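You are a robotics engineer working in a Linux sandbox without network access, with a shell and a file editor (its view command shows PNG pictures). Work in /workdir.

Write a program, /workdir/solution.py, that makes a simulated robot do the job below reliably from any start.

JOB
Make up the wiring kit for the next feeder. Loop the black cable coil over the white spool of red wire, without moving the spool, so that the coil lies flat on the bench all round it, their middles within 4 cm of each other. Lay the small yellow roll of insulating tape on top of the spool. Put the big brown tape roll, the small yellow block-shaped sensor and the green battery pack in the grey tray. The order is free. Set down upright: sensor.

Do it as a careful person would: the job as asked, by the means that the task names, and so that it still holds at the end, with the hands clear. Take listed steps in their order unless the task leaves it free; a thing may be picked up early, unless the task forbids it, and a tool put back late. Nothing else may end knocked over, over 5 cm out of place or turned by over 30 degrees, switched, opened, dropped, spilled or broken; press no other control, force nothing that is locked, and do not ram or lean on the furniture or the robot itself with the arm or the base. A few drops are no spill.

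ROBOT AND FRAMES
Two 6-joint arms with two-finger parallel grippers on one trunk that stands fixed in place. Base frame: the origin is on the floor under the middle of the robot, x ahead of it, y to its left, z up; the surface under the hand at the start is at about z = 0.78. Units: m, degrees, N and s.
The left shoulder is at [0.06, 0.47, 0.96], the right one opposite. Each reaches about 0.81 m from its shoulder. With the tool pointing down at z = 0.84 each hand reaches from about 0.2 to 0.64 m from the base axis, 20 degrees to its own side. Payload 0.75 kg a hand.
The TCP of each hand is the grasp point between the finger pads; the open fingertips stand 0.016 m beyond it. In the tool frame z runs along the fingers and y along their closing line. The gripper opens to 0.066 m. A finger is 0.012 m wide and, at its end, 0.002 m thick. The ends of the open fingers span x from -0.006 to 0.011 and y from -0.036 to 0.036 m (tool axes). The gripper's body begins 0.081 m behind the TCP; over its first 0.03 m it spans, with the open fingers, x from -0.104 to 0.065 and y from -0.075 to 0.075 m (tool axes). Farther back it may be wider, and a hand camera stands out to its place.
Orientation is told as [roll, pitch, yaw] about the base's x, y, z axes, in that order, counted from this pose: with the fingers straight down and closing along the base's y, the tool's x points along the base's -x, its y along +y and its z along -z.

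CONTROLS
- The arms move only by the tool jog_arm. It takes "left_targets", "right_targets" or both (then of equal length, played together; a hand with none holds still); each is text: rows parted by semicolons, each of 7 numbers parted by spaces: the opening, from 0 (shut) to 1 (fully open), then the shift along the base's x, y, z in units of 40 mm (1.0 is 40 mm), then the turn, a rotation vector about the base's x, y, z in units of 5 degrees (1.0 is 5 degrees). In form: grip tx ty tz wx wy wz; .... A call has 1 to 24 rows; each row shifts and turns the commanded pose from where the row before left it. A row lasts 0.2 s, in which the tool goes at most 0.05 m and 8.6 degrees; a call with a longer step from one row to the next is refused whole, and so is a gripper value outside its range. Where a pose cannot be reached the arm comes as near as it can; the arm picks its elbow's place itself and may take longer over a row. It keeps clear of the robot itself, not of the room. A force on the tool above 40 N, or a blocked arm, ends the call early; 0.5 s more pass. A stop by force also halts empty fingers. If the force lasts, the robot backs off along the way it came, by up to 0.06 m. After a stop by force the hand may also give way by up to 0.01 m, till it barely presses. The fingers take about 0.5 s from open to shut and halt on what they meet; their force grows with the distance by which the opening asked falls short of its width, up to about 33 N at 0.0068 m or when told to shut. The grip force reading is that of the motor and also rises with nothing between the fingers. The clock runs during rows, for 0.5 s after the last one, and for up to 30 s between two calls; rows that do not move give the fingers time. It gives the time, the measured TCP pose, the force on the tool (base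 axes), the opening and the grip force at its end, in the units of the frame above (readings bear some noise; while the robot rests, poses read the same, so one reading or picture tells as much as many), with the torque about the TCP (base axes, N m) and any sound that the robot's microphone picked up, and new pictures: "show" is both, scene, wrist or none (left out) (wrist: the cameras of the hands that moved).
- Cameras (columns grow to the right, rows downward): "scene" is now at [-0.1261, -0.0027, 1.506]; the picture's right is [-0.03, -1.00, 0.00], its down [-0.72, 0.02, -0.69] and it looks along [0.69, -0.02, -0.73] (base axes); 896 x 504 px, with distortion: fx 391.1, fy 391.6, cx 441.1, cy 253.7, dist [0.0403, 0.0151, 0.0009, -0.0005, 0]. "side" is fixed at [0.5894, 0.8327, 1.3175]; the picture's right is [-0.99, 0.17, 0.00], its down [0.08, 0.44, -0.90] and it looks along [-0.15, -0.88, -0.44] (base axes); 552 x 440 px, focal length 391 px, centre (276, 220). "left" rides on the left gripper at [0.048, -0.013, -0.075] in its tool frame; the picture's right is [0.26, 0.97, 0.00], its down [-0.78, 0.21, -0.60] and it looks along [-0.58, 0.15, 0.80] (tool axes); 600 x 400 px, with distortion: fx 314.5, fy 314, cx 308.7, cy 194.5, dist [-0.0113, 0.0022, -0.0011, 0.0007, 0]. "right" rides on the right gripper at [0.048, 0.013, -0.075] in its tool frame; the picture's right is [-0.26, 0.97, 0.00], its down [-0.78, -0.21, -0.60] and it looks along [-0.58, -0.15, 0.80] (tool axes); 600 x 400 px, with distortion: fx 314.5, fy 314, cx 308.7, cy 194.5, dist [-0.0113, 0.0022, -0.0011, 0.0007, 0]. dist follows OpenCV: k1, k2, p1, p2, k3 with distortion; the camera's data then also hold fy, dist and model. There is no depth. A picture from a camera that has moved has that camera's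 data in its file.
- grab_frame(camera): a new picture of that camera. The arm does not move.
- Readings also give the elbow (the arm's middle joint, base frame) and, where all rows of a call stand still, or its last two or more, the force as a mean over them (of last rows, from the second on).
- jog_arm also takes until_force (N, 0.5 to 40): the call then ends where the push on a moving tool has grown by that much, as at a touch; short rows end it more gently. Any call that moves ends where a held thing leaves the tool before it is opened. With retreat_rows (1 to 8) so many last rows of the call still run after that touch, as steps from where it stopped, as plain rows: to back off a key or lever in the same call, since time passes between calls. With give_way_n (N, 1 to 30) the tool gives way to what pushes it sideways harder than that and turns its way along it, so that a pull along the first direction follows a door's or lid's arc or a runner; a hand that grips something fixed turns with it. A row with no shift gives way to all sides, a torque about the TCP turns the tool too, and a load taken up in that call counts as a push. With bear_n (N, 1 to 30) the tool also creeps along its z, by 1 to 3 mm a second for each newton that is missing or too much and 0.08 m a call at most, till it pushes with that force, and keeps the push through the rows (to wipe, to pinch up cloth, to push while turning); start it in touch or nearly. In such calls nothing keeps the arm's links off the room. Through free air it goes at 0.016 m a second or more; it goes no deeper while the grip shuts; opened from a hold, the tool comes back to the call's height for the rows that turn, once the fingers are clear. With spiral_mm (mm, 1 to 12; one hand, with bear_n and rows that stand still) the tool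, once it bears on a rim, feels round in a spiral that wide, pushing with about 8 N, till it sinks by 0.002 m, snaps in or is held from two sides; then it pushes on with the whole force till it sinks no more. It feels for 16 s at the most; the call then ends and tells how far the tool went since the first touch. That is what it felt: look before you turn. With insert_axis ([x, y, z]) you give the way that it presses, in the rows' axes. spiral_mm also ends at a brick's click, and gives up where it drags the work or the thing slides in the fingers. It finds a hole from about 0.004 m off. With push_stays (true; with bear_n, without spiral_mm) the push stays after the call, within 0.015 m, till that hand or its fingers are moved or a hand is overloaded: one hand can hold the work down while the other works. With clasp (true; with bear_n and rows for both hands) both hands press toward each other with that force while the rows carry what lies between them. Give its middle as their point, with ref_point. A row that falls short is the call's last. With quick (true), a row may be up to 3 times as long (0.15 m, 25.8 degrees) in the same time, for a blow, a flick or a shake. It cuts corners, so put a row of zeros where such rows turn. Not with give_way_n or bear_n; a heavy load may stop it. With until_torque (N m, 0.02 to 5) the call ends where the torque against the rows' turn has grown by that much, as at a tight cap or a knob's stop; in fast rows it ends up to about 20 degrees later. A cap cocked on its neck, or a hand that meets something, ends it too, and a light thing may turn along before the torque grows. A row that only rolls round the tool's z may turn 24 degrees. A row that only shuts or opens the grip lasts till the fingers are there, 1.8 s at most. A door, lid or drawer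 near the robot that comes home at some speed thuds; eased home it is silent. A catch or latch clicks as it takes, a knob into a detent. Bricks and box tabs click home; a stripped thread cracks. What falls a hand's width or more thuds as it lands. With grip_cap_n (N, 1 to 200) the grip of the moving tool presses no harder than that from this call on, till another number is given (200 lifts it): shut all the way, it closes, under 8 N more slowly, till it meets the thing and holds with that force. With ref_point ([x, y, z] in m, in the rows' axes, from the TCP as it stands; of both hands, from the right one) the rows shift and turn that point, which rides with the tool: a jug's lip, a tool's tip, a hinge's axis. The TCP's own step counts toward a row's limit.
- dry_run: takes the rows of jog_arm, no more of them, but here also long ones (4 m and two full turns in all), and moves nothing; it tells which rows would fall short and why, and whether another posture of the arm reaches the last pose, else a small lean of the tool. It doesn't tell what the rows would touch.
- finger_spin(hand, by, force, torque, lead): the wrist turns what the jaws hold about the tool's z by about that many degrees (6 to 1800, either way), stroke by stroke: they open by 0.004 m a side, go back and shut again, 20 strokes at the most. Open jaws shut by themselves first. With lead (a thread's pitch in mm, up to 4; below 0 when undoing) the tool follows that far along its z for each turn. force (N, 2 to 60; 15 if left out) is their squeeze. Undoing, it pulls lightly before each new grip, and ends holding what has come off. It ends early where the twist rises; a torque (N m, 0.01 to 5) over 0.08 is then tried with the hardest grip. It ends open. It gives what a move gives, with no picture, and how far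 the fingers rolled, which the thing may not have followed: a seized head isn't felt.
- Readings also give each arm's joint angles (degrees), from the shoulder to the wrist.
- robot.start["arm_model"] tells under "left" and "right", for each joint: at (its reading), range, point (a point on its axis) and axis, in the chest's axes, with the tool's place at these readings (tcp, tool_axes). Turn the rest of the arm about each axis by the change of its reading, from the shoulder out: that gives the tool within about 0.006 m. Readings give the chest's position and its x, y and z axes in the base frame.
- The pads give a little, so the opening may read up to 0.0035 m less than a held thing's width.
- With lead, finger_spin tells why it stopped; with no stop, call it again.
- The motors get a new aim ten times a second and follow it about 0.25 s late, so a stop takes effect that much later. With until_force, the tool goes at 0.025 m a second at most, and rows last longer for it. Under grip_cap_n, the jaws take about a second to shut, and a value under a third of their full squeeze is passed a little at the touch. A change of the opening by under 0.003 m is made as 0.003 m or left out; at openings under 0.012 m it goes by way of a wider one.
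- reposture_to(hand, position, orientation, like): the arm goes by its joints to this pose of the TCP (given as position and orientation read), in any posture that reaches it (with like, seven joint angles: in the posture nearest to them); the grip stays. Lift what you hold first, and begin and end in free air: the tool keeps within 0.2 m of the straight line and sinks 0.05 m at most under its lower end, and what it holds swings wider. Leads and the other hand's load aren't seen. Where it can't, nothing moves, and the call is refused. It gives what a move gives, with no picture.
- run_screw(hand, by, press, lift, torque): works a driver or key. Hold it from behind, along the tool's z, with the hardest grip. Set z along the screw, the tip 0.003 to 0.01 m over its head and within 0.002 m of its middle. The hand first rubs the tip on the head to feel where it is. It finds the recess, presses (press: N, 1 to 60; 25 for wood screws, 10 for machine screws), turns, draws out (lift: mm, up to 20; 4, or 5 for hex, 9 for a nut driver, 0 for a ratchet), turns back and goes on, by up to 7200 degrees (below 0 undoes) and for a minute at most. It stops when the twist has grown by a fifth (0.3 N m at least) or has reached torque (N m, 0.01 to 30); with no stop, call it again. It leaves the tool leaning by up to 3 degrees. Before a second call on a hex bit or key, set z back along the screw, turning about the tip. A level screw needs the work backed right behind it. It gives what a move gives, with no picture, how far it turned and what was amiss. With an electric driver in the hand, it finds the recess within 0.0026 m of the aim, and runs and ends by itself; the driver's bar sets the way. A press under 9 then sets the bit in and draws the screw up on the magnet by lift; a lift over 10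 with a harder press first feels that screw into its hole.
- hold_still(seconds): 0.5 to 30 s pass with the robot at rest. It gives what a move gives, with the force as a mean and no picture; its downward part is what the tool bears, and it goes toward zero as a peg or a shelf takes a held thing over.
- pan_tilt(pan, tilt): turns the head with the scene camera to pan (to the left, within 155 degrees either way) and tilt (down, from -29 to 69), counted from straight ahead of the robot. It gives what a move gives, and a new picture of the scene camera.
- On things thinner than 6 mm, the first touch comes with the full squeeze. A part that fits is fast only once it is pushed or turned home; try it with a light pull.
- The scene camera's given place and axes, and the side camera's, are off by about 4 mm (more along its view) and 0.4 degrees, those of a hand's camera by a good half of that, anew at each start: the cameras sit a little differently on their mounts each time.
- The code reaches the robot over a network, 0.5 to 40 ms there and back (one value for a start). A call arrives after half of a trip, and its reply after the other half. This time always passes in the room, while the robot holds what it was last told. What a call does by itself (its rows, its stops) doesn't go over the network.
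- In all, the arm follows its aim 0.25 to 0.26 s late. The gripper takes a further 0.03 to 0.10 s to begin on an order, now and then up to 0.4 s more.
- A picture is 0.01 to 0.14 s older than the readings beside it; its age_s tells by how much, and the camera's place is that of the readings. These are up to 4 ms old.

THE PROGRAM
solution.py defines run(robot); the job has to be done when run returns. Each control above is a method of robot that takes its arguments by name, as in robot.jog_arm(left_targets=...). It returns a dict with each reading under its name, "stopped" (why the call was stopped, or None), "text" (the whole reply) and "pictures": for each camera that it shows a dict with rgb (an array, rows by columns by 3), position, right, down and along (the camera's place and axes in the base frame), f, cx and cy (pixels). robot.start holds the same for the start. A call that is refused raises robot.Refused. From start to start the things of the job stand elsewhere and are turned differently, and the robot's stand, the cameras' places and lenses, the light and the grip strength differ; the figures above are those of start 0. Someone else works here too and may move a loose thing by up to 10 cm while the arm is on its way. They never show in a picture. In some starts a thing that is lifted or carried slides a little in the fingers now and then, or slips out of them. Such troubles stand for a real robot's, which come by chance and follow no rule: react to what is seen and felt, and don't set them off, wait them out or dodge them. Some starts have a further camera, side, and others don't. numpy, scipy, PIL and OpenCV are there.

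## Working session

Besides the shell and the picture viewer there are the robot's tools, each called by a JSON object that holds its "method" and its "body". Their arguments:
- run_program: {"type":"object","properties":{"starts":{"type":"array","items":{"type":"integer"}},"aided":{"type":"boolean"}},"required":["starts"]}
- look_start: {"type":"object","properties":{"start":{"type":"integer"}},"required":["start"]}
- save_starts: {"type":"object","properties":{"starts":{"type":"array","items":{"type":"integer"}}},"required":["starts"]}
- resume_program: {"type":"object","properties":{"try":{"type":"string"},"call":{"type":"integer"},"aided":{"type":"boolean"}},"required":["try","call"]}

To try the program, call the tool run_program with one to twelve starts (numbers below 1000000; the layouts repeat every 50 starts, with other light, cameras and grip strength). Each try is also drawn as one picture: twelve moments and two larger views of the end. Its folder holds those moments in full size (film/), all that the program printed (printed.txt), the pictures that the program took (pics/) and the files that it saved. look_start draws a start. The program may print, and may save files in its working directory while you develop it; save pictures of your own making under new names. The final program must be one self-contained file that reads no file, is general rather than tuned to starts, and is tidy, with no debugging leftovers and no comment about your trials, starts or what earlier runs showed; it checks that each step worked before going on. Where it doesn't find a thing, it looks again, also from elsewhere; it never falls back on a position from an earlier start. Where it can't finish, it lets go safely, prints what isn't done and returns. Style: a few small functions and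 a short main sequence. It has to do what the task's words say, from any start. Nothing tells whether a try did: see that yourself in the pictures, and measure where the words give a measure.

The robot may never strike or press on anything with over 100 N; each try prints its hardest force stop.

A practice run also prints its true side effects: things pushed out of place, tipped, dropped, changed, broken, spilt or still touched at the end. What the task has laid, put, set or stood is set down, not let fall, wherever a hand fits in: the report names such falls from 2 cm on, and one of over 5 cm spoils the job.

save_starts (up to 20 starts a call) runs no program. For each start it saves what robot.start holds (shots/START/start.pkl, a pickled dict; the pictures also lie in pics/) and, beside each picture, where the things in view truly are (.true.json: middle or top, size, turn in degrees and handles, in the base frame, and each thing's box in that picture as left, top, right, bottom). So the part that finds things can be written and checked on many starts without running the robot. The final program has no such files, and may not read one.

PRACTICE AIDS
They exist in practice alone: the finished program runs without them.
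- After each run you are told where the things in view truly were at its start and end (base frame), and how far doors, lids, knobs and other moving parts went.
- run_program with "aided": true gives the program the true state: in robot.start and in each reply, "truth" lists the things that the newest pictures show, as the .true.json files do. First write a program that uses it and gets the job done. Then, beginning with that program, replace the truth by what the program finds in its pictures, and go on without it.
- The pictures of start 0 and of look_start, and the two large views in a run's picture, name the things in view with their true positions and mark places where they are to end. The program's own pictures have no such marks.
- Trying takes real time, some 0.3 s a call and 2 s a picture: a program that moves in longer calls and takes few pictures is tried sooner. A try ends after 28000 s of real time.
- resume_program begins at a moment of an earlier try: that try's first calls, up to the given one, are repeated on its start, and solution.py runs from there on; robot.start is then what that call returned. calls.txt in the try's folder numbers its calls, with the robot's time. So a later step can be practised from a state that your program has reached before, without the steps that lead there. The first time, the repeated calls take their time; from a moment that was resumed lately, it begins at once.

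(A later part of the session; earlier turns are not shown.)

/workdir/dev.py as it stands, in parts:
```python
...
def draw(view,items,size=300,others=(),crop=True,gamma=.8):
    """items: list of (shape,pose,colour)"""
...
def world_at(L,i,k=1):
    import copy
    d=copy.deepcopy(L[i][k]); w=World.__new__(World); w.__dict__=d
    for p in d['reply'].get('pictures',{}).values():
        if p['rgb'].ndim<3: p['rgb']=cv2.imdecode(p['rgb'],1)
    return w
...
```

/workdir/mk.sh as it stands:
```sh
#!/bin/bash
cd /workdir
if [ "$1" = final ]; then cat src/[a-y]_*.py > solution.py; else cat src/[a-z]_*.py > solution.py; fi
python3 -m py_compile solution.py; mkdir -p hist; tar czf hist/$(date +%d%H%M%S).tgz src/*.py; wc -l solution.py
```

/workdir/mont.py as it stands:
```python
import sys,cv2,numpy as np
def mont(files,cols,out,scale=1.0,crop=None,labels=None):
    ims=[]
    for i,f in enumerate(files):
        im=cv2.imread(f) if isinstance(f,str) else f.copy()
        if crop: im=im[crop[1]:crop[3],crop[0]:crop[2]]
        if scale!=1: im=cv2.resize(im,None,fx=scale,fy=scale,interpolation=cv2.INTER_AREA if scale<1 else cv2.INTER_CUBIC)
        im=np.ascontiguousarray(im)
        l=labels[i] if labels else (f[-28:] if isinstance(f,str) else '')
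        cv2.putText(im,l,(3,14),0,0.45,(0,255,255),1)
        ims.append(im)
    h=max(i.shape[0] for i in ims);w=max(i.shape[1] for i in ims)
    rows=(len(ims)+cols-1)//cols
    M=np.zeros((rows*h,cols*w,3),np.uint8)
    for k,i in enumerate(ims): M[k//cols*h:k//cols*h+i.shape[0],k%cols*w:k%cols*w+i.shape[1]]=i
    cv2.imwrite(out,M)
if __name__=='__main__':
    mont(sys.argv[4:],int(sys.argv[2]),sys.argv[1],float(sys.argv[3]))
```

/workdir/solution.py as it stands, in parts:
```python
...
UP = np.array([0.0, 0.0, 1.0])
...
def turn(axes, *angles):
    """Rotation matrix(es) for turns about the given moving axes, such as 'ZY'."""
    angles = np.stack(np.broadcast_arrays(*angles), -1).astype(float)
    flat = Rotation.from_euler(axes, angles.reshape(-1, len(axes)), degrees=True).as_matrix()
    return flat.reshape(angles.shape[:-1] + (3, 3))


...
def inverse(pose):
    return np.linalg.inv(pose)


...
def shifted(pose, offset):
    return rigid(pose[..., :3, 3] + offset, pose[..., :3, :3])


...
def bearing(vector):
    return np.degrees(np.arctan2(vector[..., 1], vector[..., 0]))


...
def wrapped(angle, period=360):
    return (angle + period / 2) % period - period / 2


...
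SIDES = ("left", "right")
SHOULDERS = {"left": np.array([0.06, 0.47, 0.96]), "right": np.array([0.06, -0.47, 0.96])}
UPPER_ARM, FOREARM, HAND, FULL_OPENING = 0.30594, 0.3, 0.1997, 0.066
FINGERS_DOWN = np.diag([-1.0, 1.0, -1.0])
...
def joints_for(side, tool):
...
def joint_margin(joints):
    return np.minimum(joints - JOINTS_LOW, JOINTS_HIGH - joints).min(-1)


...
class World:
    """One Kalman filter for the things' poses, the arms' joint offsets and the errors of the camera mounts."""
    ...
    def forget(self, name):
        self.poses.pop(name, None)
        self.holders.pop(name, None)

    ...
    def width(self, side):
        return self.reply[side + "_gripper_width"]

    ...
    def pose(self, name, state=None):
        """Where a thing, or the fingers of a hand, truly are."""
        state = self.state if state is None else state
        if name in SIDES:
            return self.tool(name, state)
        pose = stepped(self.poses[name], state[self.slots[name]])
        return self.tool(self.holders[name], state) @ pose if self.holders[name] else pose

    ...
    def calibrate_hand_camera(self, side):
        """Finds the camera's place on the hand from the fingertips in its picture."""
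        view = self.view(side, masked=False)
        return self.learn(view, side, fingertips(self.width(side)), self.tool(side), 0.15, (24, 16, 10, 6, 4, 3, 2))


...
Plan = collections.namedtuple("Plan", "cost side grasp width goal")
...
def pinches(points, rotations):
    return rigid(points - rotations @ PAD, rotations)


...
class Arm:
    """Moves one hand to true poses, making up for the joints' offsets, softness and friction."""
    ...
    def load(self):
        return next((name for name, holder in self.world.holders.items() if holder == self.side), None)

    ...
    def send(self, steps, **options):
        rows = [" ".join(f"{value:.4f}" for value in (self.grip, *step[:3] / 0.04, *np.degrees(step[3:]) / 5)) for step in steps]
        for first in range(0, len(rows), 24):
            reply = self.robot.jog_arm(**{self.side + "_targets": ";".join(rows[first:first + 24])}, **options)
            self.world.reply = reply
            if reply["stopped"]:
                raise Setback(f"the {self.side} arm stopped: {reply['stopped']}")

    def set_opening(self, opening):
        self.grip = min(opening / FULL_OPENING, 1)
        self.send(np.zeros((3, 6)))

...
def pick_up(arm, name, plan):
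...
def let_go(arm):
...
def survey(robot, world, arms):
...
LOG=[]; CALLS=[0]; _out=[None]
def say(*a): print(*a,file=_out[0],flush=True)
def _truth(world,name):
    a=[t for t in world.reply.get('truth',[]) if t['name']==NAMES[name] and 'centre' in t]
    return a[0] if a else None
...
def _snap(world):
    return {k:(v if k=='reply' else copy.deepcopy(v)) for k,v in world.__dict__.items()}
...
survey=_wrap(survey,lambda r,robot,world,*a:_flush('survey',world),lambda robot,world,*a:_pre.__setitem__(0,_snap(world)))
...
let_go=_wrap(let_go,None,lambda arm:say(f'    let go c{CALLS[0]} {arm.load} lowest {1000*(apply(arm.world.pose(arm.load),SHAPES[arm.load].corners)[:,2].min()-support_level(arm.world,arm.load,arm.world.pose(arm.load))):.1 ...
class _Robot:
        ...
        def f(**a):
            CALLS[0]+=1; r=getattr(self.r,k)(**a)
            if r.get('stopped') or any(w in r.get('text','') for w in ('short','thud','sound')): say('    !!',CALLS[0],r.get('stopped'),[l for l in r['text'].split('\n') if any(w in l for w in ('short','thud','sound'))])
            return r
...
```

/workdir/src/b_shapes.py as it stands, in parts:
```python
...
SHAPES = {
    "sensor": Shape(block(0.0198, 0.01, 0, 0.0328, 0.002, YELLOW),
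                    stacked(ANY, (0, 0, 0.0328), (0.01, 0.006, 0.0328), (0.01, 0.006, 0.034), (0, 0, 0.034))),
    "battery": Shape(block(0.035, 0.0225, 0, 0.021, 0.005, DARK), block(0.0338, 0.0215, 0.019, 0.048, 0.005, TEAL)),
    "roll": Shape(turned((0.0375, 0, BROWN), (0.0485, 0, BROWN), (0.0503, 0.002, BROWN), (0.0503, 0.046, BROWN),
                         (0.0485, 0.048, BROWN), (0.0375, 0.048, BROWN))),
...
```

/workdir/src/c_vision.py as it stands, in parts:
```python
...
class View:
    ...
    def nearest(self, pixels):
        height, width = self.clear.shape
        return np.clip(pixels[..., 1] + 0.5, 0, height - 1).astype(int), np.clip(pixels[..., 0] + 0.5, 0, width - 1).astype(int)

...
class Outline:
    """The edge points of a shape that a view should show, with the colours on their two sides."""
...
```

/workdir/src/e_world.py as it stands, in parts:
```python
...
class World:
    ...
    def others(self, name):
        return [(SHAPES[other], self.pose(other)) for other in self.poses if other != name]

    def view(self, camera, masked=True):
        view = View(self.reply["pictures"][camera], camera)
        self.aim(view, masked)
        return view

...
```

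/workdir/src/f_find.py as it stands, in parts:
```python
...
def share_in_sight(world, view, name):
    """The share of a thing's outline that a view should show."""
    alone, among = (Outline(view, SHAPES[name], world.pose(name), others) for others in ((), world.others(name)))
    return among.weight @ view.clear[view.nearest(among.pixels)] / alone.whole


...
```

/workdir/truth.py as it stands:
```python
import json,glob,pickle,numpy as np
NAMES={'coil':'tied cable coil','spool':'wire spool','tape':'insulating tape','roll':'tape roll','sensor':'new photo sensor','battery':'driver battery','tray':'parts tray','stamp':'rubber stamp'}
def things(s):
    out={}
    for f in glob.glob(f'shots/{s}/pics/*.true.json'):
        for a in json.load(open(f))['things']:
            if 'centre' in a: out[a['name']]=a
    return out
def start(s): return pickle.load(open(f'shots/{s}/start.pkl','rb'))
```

```bash
cd /workdir; for s in 1 8 3; do echo == $s; grep -E '^R|!!|Trace|Error' runs/009_start$s/out.txt | cut -c1-220; done
```

```text
== 1
R lean 0 tilt 0 a 120 h 0.017 cap 0 shut L4 tilt 0 z 7 w 0.046 g 20.9 up L5 tilt 2 z 4 w 0.046 g 20.9 back L6 tilt 2 z 5 w 0.046 g 20.8
R lean 0 tilt 0 a 131 h 0.017 cap 0 shut L11 tilt 0 z 7 w 0.051 g 21.0 up L12 tilt 18 z -20 w 0.0435 g 19.1 back L13 tilt 18 z -21 w 0.0435 g 19.7
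R lean 0 tilt 0 a 133 h 0.021 cap 0 shut L18 tilt 0 z 2 w 0.051 g 21.3 up L19 tilt 2 z -2 w 0.0508 g 20.3 back L20 tilt 2 z -1 w 0.0508 g 20.8
R lean 8 tilt 0 a 116 h 0.019 cap 0 shut L25 tilt 0 z 2 w 0.0467 g 20.8 up L26 tilt 8 z -9 w 0.0447 g 21.0 back L27 tilt 7 z -6 w 0.0447 g 20.7
R lean 0 tilt 25 a 134 h 0.019 cap 0 shut L32 tilt 0 z 5 w 0.0505 g 21.2 up L33 tilt 2 z 3 w 0.0505 g 20.8 back L34 tilt 2 z 3 w 0.0505 g 21.2
R lean 0 tilt 0 a 115 h 0.017 cap 1 shut L39 tilt 0 z 7 w 0.0478 g 21.1 up L40 tilt 18 z -20 w 0.0435 g 20.9 back L41 tilt 18 z -20 w 0.0435 g 20.5
R lean 0 tilt 0 a 130 h 0.017 cap 1 shut L46 tilt 0 z 7 w 0.05 g 20.9 up L47 tilt 18 z -21 w 0.0437 g 17.1 back L48 tilt 20 z -23 w 0.0437 g 17.6
R lean 8 tilt 0 a 116 h 0.019 cap 1 shut L53 tilt 0 z 4 w 0.046 g 20.8 up L54 tilt 11 z -10 w 0.0435 g 20.9 back L55 tilt 9 z -7 w 0.0435 g 20.5
== 8
    !! 10 stopped in row 8 (right hand): the force on the tool passed its limit at 40 N (the readings are from after the stop); the commanded pose is now the measured one []
R the right arm stopped: stopped in row 8 (right hand): the force on the tool passed its limit at 40 N (the readings are from after the stop); the commanded pose is now the measured one
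R lean 0 tilt 0 a 233 h 0.017 cap 0 shut L7 tilt 0 z 7 w 0.048 g 20.2 up L8 tilt 18 z -20 w 0.0432 g 19.1 back L9 tilt 19 z -21 w 0.0432 g 19.6
R lean 0 tilt 0 a 248 h 0.021 cap 0 shut L14 tilt 0 z 1 w 0.0495 g 19.8 up L15 tilt 19 z -19 w 0.0477 g 19.6 back L16 tilt 18 z -18 w 0.0477 g 20.0
    !! 68 stopped in row 7 (right hand): the force on the tool passed its limit at 40 N (the readings are from after the stop); the commanded pose is now the measured one []
R the right arm stopped: stopped in row 7 (right hand): the force on the tool passed its limit at 40 N (the readings are from after the stop); the commanded pose is now the measured one
    !! 85 stopped in row 9 (right hand): the held thing left the tool; the commanded pose is now the measured one []
R the right arm stopped: stopped in row 9 (right hand): the held thing left the tool; the commanded pose is now the measured one
R lean 0 tilt 0 a 219 h 0.017 cap 1 shut L29 tilt 0 z 6 w 0.0501 g 19.6 up L30 tilt 18 z -22 w 0.0468 g 20.1 back L31 tilt 21 z -25 w 0.0468 g 19.3
R lean 0 tilt 0 a 220 h 0.017 cap 1 shut L36 tilt 0 z 5 w 0.0513 g 20.1 up L37 tilt 16 z -23 w 0.0501 g 17.6 back L38 tilt 22 z -24 w 0.0495 g 20.5
R lean 8 tilt 0 a 206 h 0.019 cap 1 shut L43 tilt 0 z 3 w 0.0465 g 19.5 up L44 tilt 14 z -19 w 0.0453 g 16.8 back L45 tilt 13 z -17 w 0.0453 g 17.3
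== 3
R lean 0 tilt 0 a 26 h 0.017 cap 0 shut L4 tilt 0 z 6 w 0.0473 g 33.1 up L5 tilt 18 z -16 w 0.0442 g 32.6 back L6 tilt 17 z -13 w 0.0442 g 32.6
R lean 0 tilt 0 a 42 h 0.017 cap 0 shut L11 tilt 0 z 6 w 0.0508 g 32.4 up L12 tilt 2 z 3 w 0.0505 g 30.9 back L13 tilt 2 z 5 w 0.0505 g 32.1
R lean 0 tilt 0 a 55 h 0.021 cap 0 shut L18 tilt 0 z 1 w 0.0485 g 32.8 up L19 tilt 22 z -11 w 0.047 g 29.1 back L20 tilt 23 z -11 w 0.047 g 29.3
R lean 8 tilt 0 a 44 h 0.019 cap 0 shut L25 tilt 0 z 2 w 0.0505 g 33.0 up L26 tilt 8 z -10 w 0.048 g 32.2 back L27 tilt 6 z -6 w 0.048 g 32.6
R lean 0 tilt 25 a 57 h 0.019 cap 0 shut L32 tilt 0 z 6 w 0.0467 g 32.3 up L33 tilt 3 z 3 w 0.0465 g 31.0 back L34 tilt 3 z 6 w 0.0462 g 30.9
R lean 0 tilt 0 a 37 h 0.017 cap 1 shut L39 tilt 0 z 6 w 0.048 g 32.1 up L40 tilt 17 z -19 w 0.0437 g 26.8 back L41 tilt 15 z -17 w 0.0435 g 33.0
R lean 0 tilt 0 a 43 h 0.017 cap 1 shut L46 tilt 0 z 5 w 0.0505 g 32.8 up L47 tilt 2 z 3 w 0.0505 g 31.9 back L48 tilt 2 z 6 w 0.0505 g 32.5
R lean 8 tilt 0 a 38 h 0.019 cap 1 shut L53 tilt 0 z 4 w 0.0478 g 32.3 up L54 tilt 7 z -6 w 0.045 g 31.5 back L55 tilt 5 z -3 w 0.045 g 31.5
```

```bash
cd /workdir; python3 - <<'EOF'
import json,glob
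for t in json.load(open(glob.glob('shots/1/pics/*scene.true.json')[0])).get('things',[]) if isinstance(json.load(open(glob.glob('shots/1/pics/*scene.true.json')[0])),dict) else json.load(open(glob.glob('shots/1/pics/*scene.true.json')[0])):
    if 'coil' in t['name']: print(t)
EOF
cat > x1.py <<'EOF'
TESTS=[(0,0,30,.019),(0,0,45,.019),(17,0,30,.017),(17,0,45,.017),(0,35,30,.019),(0,35,45,.019),(-12,0,30,.021),(12,30,30,.017),(12,30,45,.017)]
def _run(robot):
    world = World(robot.start); arms = {side: Arm(robot, world, side) for side in SIDES}
    for side in SIDES: world.calibrate_hand_camera(side)
    survey(robot, world, arms); arm=arms['right']; home=world.pose('coil')
    def soft(f,*a):
        for _ in range(4):
            try: return f(*a)
            except Setback as e: S.append('!'+('left' if 'left the' in str(e) else 'force'))
    def report(tag):
        arm.send(np.zeros((1,6)),show='scene'); a=_truth(world,'coil'); t=arm.tool; c=np.array(a['centre'])
        LOG.append((_snap(world),_snap(world)))
        S.append(f"|{tag} {a['tilt']}d z{(c[2]-t[2,3])*1000:.0f} w{world.width('right')*1000:.1f} F{world.reply['right_contact_force'][2]:.0f}"); return a['tilt']
    for lean,tilt,phase,h in TESTS:
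        S=[]; yaw=_truth(world,'coil')['yaw']
        a=bearing(SHOULDERS['right']-world.pose('coil')[:3,3])+(65 if tilt else 40); a-=wrapped(a-yaw-phase,30)
        R=turn('ZYX',a+90,tilt,lean)@FINGERS_DOWN
        g=pinches(turn('Z',a)@[.091,0,h],R); g=inverse(world.pose('coil'))@shifted(g,world.pose('coil')[:3,3])
        q=joints_for('right',world.pose('coil')@g)
        if joint_margin(q)<0:
            R=turn('ZYX',a+270,-tilt,-lean)@FINGERS_DOWN
            g=pinches(turn('Z',a)@[.091,0,h],R); g=inverse(world.pose('coil'))@shifted(g,world.pose('coil')[:3,3]); q=joints_for('right',world.pose('coil')@g)
        if joint_margin(q)<0: say('R skip',q.round()); continue
        try:
            pick_up(arm,'coil',Plan(0,'right',g,.05,None)); t0=arm.tool; report('0')
            S.insert(0,f"R L{len(LOG)-1} lean {lean} zr {R[:2,2]@turn('Z',a)[:2,0]:.2f} tilt {tilt} a {(a-yaw)%360:.0f} g{world.reply['right_grasp_force']:.0f}")
            for up in (.03,.07,.11,.15):
                soft(arm.move,shifted(t0,UP*up),.006,.008)
                if report(f'{up*100:.0f}')>30: break
            soft(arm.move,t0,.003,.008); say(*S); let_go(arm)
        except Setback as e:
            say('R',e)
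            try:
                if arm.load: world.forget('coil'); arm.set_opening(FULL_OPENING)
                survey(robot,world,arms)
            except Setback as e: say('R2',e); survey(robot,world,arms)
EOF
./mk.sh; cat x1.py >> solution.py
```

```text
{'name': 'tied cable coil', 'centre': [0.4, -0.396, 0.805], 'size': [0.234, 0.234, 0.05], 'yaw': 83.0, 'tilt': 0, 'foot_top_z': [0.78, 0.83], 'box': [474, 124, 576, 205]}
1272 solution.py
```

{"method": "run_program", "body": {"starts": [1,3], "aided": true}}

```text
start 1: the program ran to its end; ended at 338 s after 202 calls; force stops 8, the hardest at 46 N; side effects: none; picture: runs/010_start1/film.png
truly, at the start (base frame, m): tied cable coil middle [0.4, -0.396, 0.805], turned 83.0 degrees; assembly bench near end top [0.6, -0.25, 0.78], turned -180.0 degrees; insulating tape middle [0.29, -0.211, 0.789], turned -74.0 degrees; wire spool middle [0.413, -0.185, 0.812], turned -180.0 degrees; tape roll middle [0.374, 0.096, 0.804], turned -17.0 degrees; parts tray top [0.522, 0.098, 0.784], turned 90.0 degrees; new photo sensor middle [0.219, 0.253, 0.797], turned -131.0 degrees; driver battery middle [0.265, 0.33, 0.804], turned -176.0 degrees; parts tray middle [0.522, 0.098, 0.795], turned 90.0 degrees; rubber stamp middle [0.4, 0.4, 0.819], turned -180.0 degrees; pliers middle [0.649, 0.308, 0.788], turned 180.0 degrees
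truly, at the end (base frame, m): tied cable coil middle [0.383, -0.389, 0.805], turned 96.0 degrees; assembly bench near end top [0.6, -0.25, 0.78], turned -180.0 degrees; insulating tape middle [0.29, -0.211, 0.789], turned -74.0 degrees; wire spool middle [0.413, -0.185, 0.812], turned -180.0 degrees; tape roll middle [0.374, 0.096, 0.804], turned -17.0 degrees; parts tray top [0.522, 0.098, 0.784], turned 90.0 degrees; new photo sensor middle [0.219, 0.253, 0.797], turned -131.0 degrees; driver battery middle [0.265, 0.33, 0.804], turned -176.0 degrees; test feeder plug middle [0.4, -0.65, 0.828], turned -180.0 degrees; ink pad middle [0.36, 0.57, 0.788], turned -180.0 degrees; rubber stamp middle [0.4, 0.4, 0.819], turned -180.0 degrees; test feeder outfeed shaft middle [0.454, -0.877, 0.896], turned to 0.0 degrees (shut 0.0, open 360.0); test feeder outfeed shaft middle [0.489, -0.877, 0.913], turned to 0.0 degrees (shut 0.0, open 360.0); test feeder outfeed shaft middle [0.526, -0.877, 0.931], turned to 0.0 degrees (shut 0.0, open 360.0); test feeder outfeed shaft middle [0.561, -0.877, 0.949], turned to 0.0 degrees (shut 0.0, open 360.0); test record pad middle [0.62, 0.59, 0.783], turned -180.0 degrees
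truly, parts that move: test feeder outfeed shaft turns from 0 (shut) to 360 (open) degrees: 0 at the start, 0 to 0 on the way, 0 at the end; test feeder outfeed shaft turns from 0 (shut) to 360 (open) degrees: 0 at the start, 0 to 0 on the way, 0 at the end; test feeder outfeed shaft turns from 0 (shut) to 360 (open) degrees: 0 at the start, 0 to 0 on the way, 0 at the end; test feeder outfeed shaft turns from 0 (shut) to 360 (open) degrees: 0 at the start, 0 to 0 on the way, 0 at the end; test feeder outfeed shaft turns from 0 (shut) to 360 (open) degrees: 0 at the start, 0 to 0 on the way, 0 at the end; test feeder gate slides from 0 (shut) to 8 (open) mm: 3.7 at the start, 3.7 to 3.7 on the way, 3.7 at the end; test feeder gate knob turns from 0 (shut) to 180 (open) degrees: 90 at the start, 90 to 90 on the way, 90 at the end; test feeder outfeed shaft turns from 0 (shut) to 360 (open) degrees: 0 at the start, 0 to 0 on the way, 0 at the end

start 3: the program ran to its end; ended at 407 s after 241 calls; force stops 2, the hardest at 46 N; side effects: none; picture: runs/010_start3/film.png
truly, at the start (base frame, m): tied cable coil middle [0.486, -0.355, 0.805], turned 179.0 degrees; assembly bench near end top [0.6, -0.25, 0.78], turned 180.0 degrees; insulating tape middle [0.274, -0.302, 0.789], turned -19.0 degrees; wire spool middle [0.377, -0.156, 0.812], turned 180.0 degrees; tape roll middle [0.318, 0.106, 0.804], turned -86.0 degrees; parts tray top [0.611, -0.043, 0.784], turned 17.0 degrees; new photo sensor middle [0.274, 0.278, 0.797], turned -123.0 degrees; driver battery middle [0.463, 0.303, 0.804], turned 154.0 degrees; rubber stamp middle [0.4, 0.4, 0.819], turned 180.0 degrees; parts tray middle [0.611, -0.043, 0.795], turned 17.0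 degrees
truly, at the end (base frame, m): tied cable coil middle [0.512, -0.351, 0.805], turned 167.0 degrees; assembly bench near end top [0.6, -0.25, 0.78], turned 180.0 degrees; insulating tape middle [0.274, -0.302, 0.789], turned -19.0 degrees; wire spool middle [0.377, -0.156, 0.812], turned 180.0 degrees; tape roll middle [0.318, 0.106, 0.804], turned -86.0 degrees; parts tray top [0.611, -0.043, 0.784], turned 17.0 degrees; new photo sensor middle [0.274, 0.278, 0.797], turned -123.0 degrees; driver battery middle [0.463, 0.303, 0.804], turned 154.0 degrees; test feeder cord middle [0.644, -0.628, 0.79]; test feeder plug middle [0.4, -0.65, 0.828], turned 180.0 degrees; ink pad middle [0.36, 0.57, 0.788], turned 180.0 degrees; rubber stamp middle [0.4, 0.4, 0.819], turned 180.0 degrees; test feeder outfeed shaft middle [0.525, -0.877, 0.931], turned to 0.0 degrees (shut 0.0, open 360.0); test feeder outfeed shaft middle [0.561, -0.877, 0.949], turned to 0.0 degrees (shut 0.0, open 360.0); test feeder outfeed shaft middle [0.489, -0.877, 0.913], turned to 0.0 degrees (shut 0.0, open 360.0); test feeder outfeed shaft middle [0.597, -0.877, 0.967], turned to 0.0 degrees (shut 0.0, open 360.0)
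truly, parts that move: test feeder gate slides from 0 (shut) to 8 (open) mm: 3.7 at the start, 3.7 to 3.7 on the way, 3.7 at the end; test feeder gate knob turns from 0 (shut) to 180 (open) degrees: 90 at the start, 90 to 90 on the way, 90 at the end; test feeder outfeed shaft turns from 0 (shut) to 360 (open) degrees: 0 at the start, 0 to 0 on the way, 0 at the end; test feeder outfeed shaft turns from 0 (shut) to 360 (open) degrees: 0 at the start, 0 to 0 on the way, 0 at the end; test feeder outfeed shaft turns from 0 (shut) to 360 (open) degrees: 0 at the start, 0 to 0 on the way, 0 at the end; test feeder outfeed shaft turns from 0 (shut) to 360 (open) degrees: 0 at the start, 0 to 0 on the way, 0 at the end; test feeder outfeed shaft turns from 0 (shut) to 360 (open) degrees: 0 at the start, 0 to 0 on the way, 0 at the end; test feeder outfeed shaft turns from 0 (shut) to 360 (open) degrees: 0 at the start, 0 to 0 on the way, 0 at the end
```

```bash
cd /workdir; for s in 1 3; do echo == $s; grep -E '^R|Trace|Error' runs/010_start$s/out.txt | cut -c1-260; done
```

```text
== 1
R L4 lean 0 zr 0.00 tilt 0 a 150 g21 |0 0d z4 w46.5 F8 |3 2d z1 w46.5 F-18 |7 2d z2 w46.5 F-16 |11 3d z2 w46.5 F-16 |15 3d z1 w46.5 F-16
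R L13 lean 0 zr 0.00 tilt 0 a 135 g21 |0 0d z4 w52.2 F-5 |3 9d z-8 w49.8 F-14 |7 20d z-26 w47.0 F-18 |11 20d z-26 w47.0 F-18 |15 20d z-25 w47.0 F-16
R the right arm stopped: stopped in row 11 (right hand): the force on the tool passed its limit at 45 N (the readings are from after the stop); the commanded pose is now the measured one
R the right arm stopped: stopped in row 11 (right hand): the force on the tool passed its limit at 46 N (the readings are from after the stop); the commanded pose is now the measured one
R L28 lean 0 zr -0.00 tilt 35 a 180 g21 |0 0d z6 w46.7 F6 |3 13d z-2 w46.7 F-14 |7 27d z-23 w44.0 F-10 |11 29d z-27 w43.7 F-15 |15 29d z-27 w43.7 F-15
R L37 lean 0 zr 0.00 tilt 35 a 165 g21 |0 0d z6 w51.2 F6 |3 13d z-2 w50.8 F-13 |7 33d z-12 w50.3 F-14 !force !force !force !force
R L44 lean -12 zr 0.21 tilt 0 a 150 g20 |0 0d z2 w46.2 F4 |3 2d z-1 w46.0 F-14 |7 3d z-0 w46.0 F-17 |11 3d z-1 w46.0 F-15 |15 4d z-1 w46.0 F-16
R the right arm stopped: stopped in row 3 (right hand): the force on the tool passed its limit at 40 N (the readings are from after the stop); the commanded pose is now the measured one
R the right arm stopped: stopped in row 3 (right hand): the force on the tool passed its limit at 44 N (the readings are from after the stop); the commanded pose is now the measured one
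== 3
R L4 lean 0 zr 0.00 tilt 0 a 60 g32 |0 0d z4 w48.3 F10 |3 6d z-3 w46.5 F-13 |7 6d z-2 w46.5 F-16 |11 6d z-2 w46.5 F-15 |15 6d z-3 w46.5 F-15
R L13 lean 0 zr 0.00 tilt 0 a 45 g33 |0 0d z3 w52.7 F8 |3 10d z-8 w49.0 F-12 |7 15d z-20 w46.2 F-16 |11 15d z-20 w46.2 F-15 |15 16d z-21 w46.2 F-16
R the right arm stopped: stopped in row 3 (right hand): the force on the tool passed its limit at 43 N (the readings are from after the stop); the commanded pose is now the measured one
R the right arm stopped: stopped in row 4 (right hand): the force on the tool passed its limit at 46 N (the readings are from after the stop); the commanded pose is now the measured one
R L29 lean 0 zr -0.00 tilt 35 a 90 g33 |0 0d z5 w46.7 F9 |3 13d z-5 w45.5 F-13 |7 21d z-17 w43.0 F-14 |11 21d z-18 w43.0 F-14 |15 21d z-18 w43.0 F-14
R L38 lean 0 zr -0.00 tilt 35 a 105 g33 |0 0d z4 w50.8 F16 |3 13d z-3 w50.3 F-12 |7 35d z-14 w49.0 F-14 !force !force !force !force
R L45 lean -12 zr 0.21 tilt 0 a 60 g33 |0 0d z1 w47.0 F1 |3 3d z0 w46.7 F-15 |7 3d z1 w46.7 F-15 |11 3d z0 w46.7 F-15 |15 3d z1 w46.7 F-15
R L54 lean 12 zr -0.21 tilt 30 a 90 g33 |0 0d z6 w46.5 F6 |3 4d z1 w45.7 F-12 |7 4d z3 w45.7 F-14 |11 3d z3 w45.7 F-14 |15 3d z4 w45.7 F-15
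R L63 lean 12 zr -0.21 tilt 30 a 105 g33 |0 0d z7 w50.0 F6 |3 12d z-4 w47.8 F-11 |7 14d z-4 w47.5 F-14 |11 14d z-4 w47.5 F-14 |15 14d z-5 w47.5 F-14
```

```bash
cd /workdir; sed -n 5,12p runs/009_start8/calls.txt | cut -c1-700; head -8 runs/009_start8/out.txt | cut -c1-300; sed -n 67,69p runs/009_start8/calls.txt | cut -c1-600; ls runs/009_start8
```

```text
5 24.7 s jog_arm
6 25.5 s jog_arm
7 28.5 s jog_arm
8 29.2 s jog_arm
9 31.6 s jog_arm
10 33.6 s jog_arm
11 35.7 s jog_arm
12 39.2 s jog_arm
  L0 c3 t10 survey spoo@s:found0.66/1.0e(4,3,0) coil@s:found0.75/1.0e(5,4,-1) roll@s:found0.83/1.0e(6,5,0) tape@s:found0.67/1.0e(6,5,1) tray@s:found0.53/1.0 stam@s:found0.82/1.0e(9,6,-5,2d) batt@s:found0.67/1.0e(7,4,0,1d) sens@s:found0.47/1.0e(6,5,1,0d)
  L1 c6 t26 r spoo@s:0.66/1.0 coil@s:0.72/0.8 roll@s:0.83/1.0 tape@s:0.66/1.0 tray@s:0.53/1.0 stam@s:0.80/1.0 batt@s:0.67/1.0 sens@s:0.46/1.0
  L2 c8 t29 r spoo@s:0.67/1.0 coil@s:0.70/0.7 roll@s:0.83/1.0 tape@s:0.67/1.0 tray@s:0.52/1.0 stam@s:0.82/1.0 batt@s:0.67/1.0 sens@s:0.45/1.0
    !! 10 stopped in row 8 (right hand): the force on the tool passed its limit at 40 N (the readings are from after the stop); the commanded pose is now the measured one []
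R the right arm stopped: stopped in row 8 (right hand): the force on the tool passed its limit at 40 N (the readings are from after the stop); the commanded pose is now the measured one
  L3 c13 t40 survey spoo@s:0.65/1.0 coil@s:0.74/1.0 roll@s:0.84/1.0 tape@s:0.66/1.0 tray@s:0.54/1.0 stam@s:0.81/1.0 batt@s:0.66/1.0 sens@s:0.46/1.0
  L4 c16 t46 r spoo@s:0.66/1.0 coil@s:0.75/0.9 roll@s:0.83/1.0 tape@s:0.67/1.0 tray@s:0.53/1.0 stam@s:0.82/1.0 batt@s:0.66/1.0 sens@s:0.46/1.0
  L5 c18 t50 r spoo@s:0.66/1.0 coil@s:0.71/0.7 roll@s:0.84/1.0 tape@s:0.67/1.0 tray@s:0.53/1.0 stam@s:0.81/1.0 batt@s:0.65/1.0 sens@s:0.46/1.0
67 130.7 s jog_arm
68 132.5 s jog_arm
69 134.6 s jog_arm
calls.txt
film
film.png
log.pkl
out.txt
pics
printed.txt
solution.py
```

```bash
cd /workdir; export OMP_NUM_THREADS=1; cat > t13.py <<'EOF'
from dev import *
ims=[]
for run,ids in (('009_start8',(1,2)),('010_start1',(1,2,3,4,8,15,17)),):
    L=load(run)
    for i in ids:
        w=world_at(L,i); cam='right' if 'right' in w.reply['pictures'] else 'scene'
        v=w.view(cam); ol=Outline(v,SHAPES['coil'],w.pose('coil'),w.others('coil'))
        print(run,i,cam,round(share_in_sight(w,v,'coil'),2),round(ol.weight@v.clear[v.nearest(ol.pixels)]))
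        ims.append(cv2.resize(draw(v,[(SHAPES['coil'],w.pose('coil'),(0,255,255))],420,crop=cam=='scene',gamma=.6),(420,280)))
cv2.imwrite('v/a.png',np.vstack([np.hstack(ims[k:k+3]) for k in (0,3,6)]))
EOF
python3 t13.py
```

```text
009_start8 1 right 0.22 586
009_start8 2 right 0.15 630
010_start1 1 right 0.2 544
010_start1 2 right 0.15 682
010_start1 3 right 0.04 865
010_start1 4 scene 0.7 344
010_start1 8 scene 0.71 380
010_start1 15 scene 0.67 344
010_start1 17 scene 0.64 348
```

View /workdir/v/a.png

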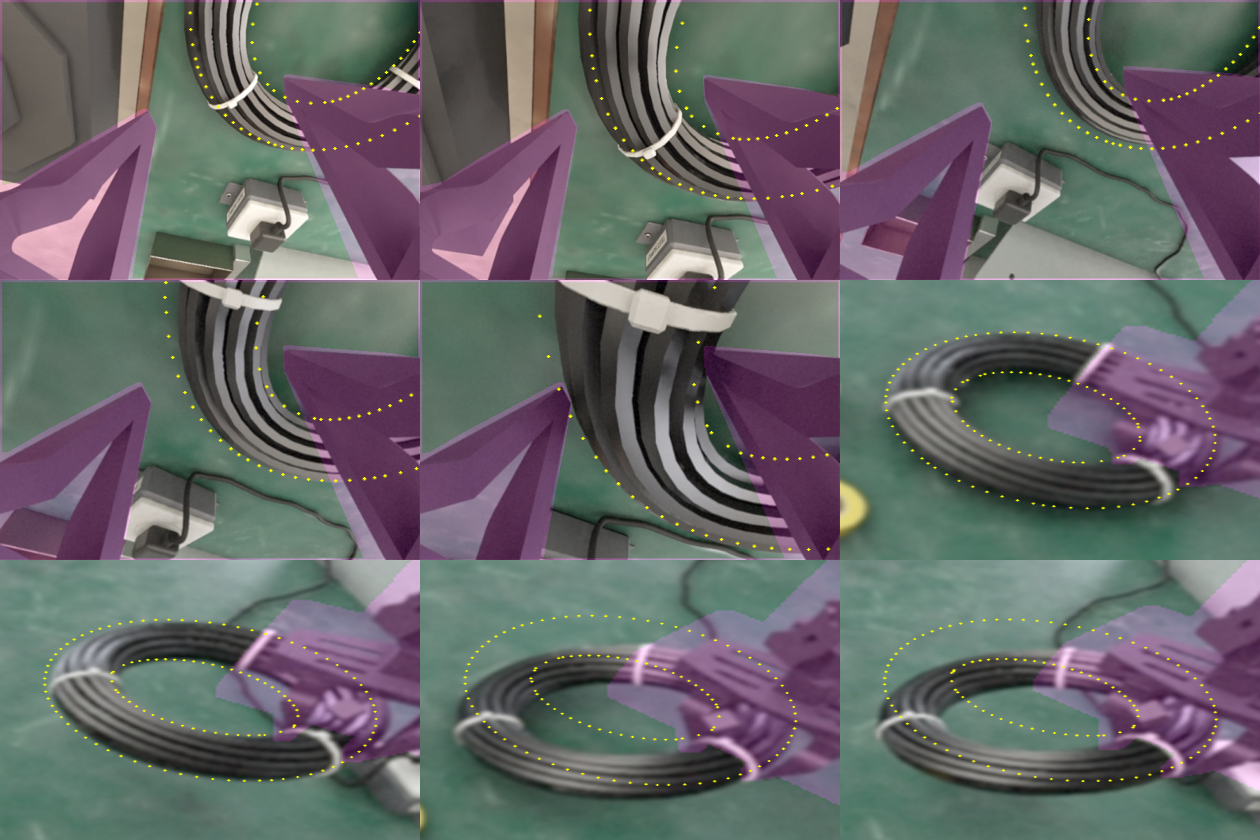

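```bash
cd /workdir; cat p1.py truth.py
```

```text
from dev import *
import sys
def world_of(s):
    w=World(start(s)); T=things(s)
    for n in SHAPES:
        if NAMES[n] in T: w.assume(n,tpose(T[NAMES[n]]),doubt(.001,.001,1,1))
    return w
def desc(w,n,p):
    if not np.isfinite(p.cost): return f'{n[:4]} ---'
    t=p.goal@p.grasp; return f'{n[:4]} {p.side[0]} {p.cost:.1f} t{np.degrees(np.arccos(-t[2,2].clip(-1,1)))*-np.sign(t[2,0]+1e-9):.0f}'
def one(s):
    w=world_of(s); out=[]; t=time.time()
    if 'tray' not in w.poses: return f'{s} no tray'
    home=w.pose('tray'); tr=float(tray_trouble(w,home))
    if tr>1.5:
        p=plan_move(w,'tray',*tray_shift_goals(w,home)); out.append(f'[{tr:.0f}] '+desc(w,'tray',p))
        if np.isfinite(p.cost): w.poses['tray']=p.goal; out[-1]+=f' {apart(p.goal,home)*1000:.0f}mm {wrapped(yaw_of(p.goal)-yaw_of(home)):.0f}d'
    packed=[]
    for n in ('battery','sensor','roll','tape','coil'):
        g=spool_top_goals(w) if n=='tape' else round_spool_goals(w) if n=='coil' else tray_goals(w,n,packed)
        p=plan_move(w,n,*g); out.append(desc(w,n,p))
        if np.isfinite(p.cost): w.poses[n]=p.goal; packed+=[n]*(n in ("roll","battery","sensor"))
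    return f'{s} {time.time()-t:.0f}s '+' | '.join(out)
if __name__=='__main__':
    from multiprocessing import Pool
    with Pool(2) as P:
        for l in P.imap(one,[int(a) for a in sys.argv[1:]] or range(40)): print(l)
import json,glob,pickle,numpy as np
NAMES={'coil':'tied cable coil','spool':'wire spool','tape':'insulating tape','roll':'tape roll','sensor':'new photo sensor','battery':'driver battery','tray':'parts tray','stamp':'rubber stamp'}
def things(s):
    out={}
    for f in glob.glob(f'shots/{s}/pics/*.true.json'):
        for a in json.load(open(f))['things']:
            if 'centre' in a: out[a['name']]=a
    return out
def start(s): return pickle.load(open(f'shots/{s}/start.pkl','rb'))
```

```bash
cd /workdir; grep -oE '[a-z]{4}@.\*[^ ]*( tilt [^ ]*)?' runs/006_start1/out.txt | tr '\n' ' '; echo; grep -E 'PLAN|let go|shut' runs/006_start1/out.txt | cut -c1-150
```

```text
batt@l*:0.76/0.6e(0,0,0,1d) batt@s*:0.73/0.4e(0,0,0,1d) batt@l*:0.69/0.6e(1,0,1,-0d) batt@s*:0.60/0.5e(1,-1,0,-0d) batt@l*:0.66/0.6e(2,-1,0,0d) batt@s*:0.60/0.4e(2,-1,0,0d) sens@l*:0.66/0.7e(3,1,1,-0d) sens@l*:0.59/0.7e(3,-3,1,1d tilt 0/1) sens@s*:0.50/0.3e(3,-3,1,1d tilt 0/1) sens@l*:0.63/0.7e(2,-3,2,-1d tilt 0/1) roll@l*:0.69/0.3e(1,-2,0) roll@s*:0.84/0.2e(1,-2,0) roll@l*:0.73/0.3e(2,-4,0) roll@s*:0.77/0.3e(2,-3,0) roll@l*:0.69/0.3e(1,-4,0) roll@s*:0.80/0.2e(1,-4,0) tape@r*:0.83/0.6e(0,-1,-1 tilt 1/1) tape@s*:gone0.11/0.1e(0,-1,-1 tilt 1/1) tape@r*:0.62/0.6e(0,0,-1 tilt 0/1) tape@s*:0.57/0.4e(0,0,-1 tilt 0/1) tape@r*:0.66/0.6e(1,-1,0 tilt 0/1) tape@s*:0.52/0.4e(1,-1,0 tilt 0/1) coil@s*:0.40/0.7e(-11,12,19 tilt 2/14) coil@s*:0.32/0.8e(-16,3,20 tilt 1/13) 
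PLAN battery left cost 2.0 tilt 0 w 0.045 q [-37.  34.  55.  -0.  69. 148.] goal [0.49  0.147 0.784]
    shut c14 width 0.0447 21.0
    let go c30 battery lowest -1.3 tilt 0.6 F [2.6, -3.1, 11.1] 0.0447
PLAN sensor left cost 0.7 tilt 8 w 0.040 q [-34.  23.  36.   4.  71. -35.] goal [0.559 0.147 0.784]
    shut c51 width 0.039 21.1
    let go c68 sensor lowest 0.6 tilt 0.5 F [-14.6, 8.9, 5.8] 0.039
PLAN roll left cost 0.5 tilt 10 w 0.013 q [-42.  25.  38.  -8.  71.  51.] goal [0.527 0.058 0.784]
    shut c84 width 0.0112 20.9
    let go c100 roll lowest -1.7 tilt 0.7 F [8.6, -6.1, 10.6] 0.0112
PLAN tape right cost 1.5 tilt -0 w 0.014 q [  41.   51.   77.    0.   64. -139.] goal [ 0.411 -0.188  0.844]
    shut c117 width 0.013 20.8
    let go c129 tape lowest -0.6 tilt 0.2 F [8.1, 6.1, 16.5] 0.013
PLAN coil right cost 1.4 tilt -0 w 0.050 q [ 24.  61. 109.  21.  34.  23.] goal [ 0.414 -0.186  0.78 ]
    shut c147 width 0.05 21.1
```

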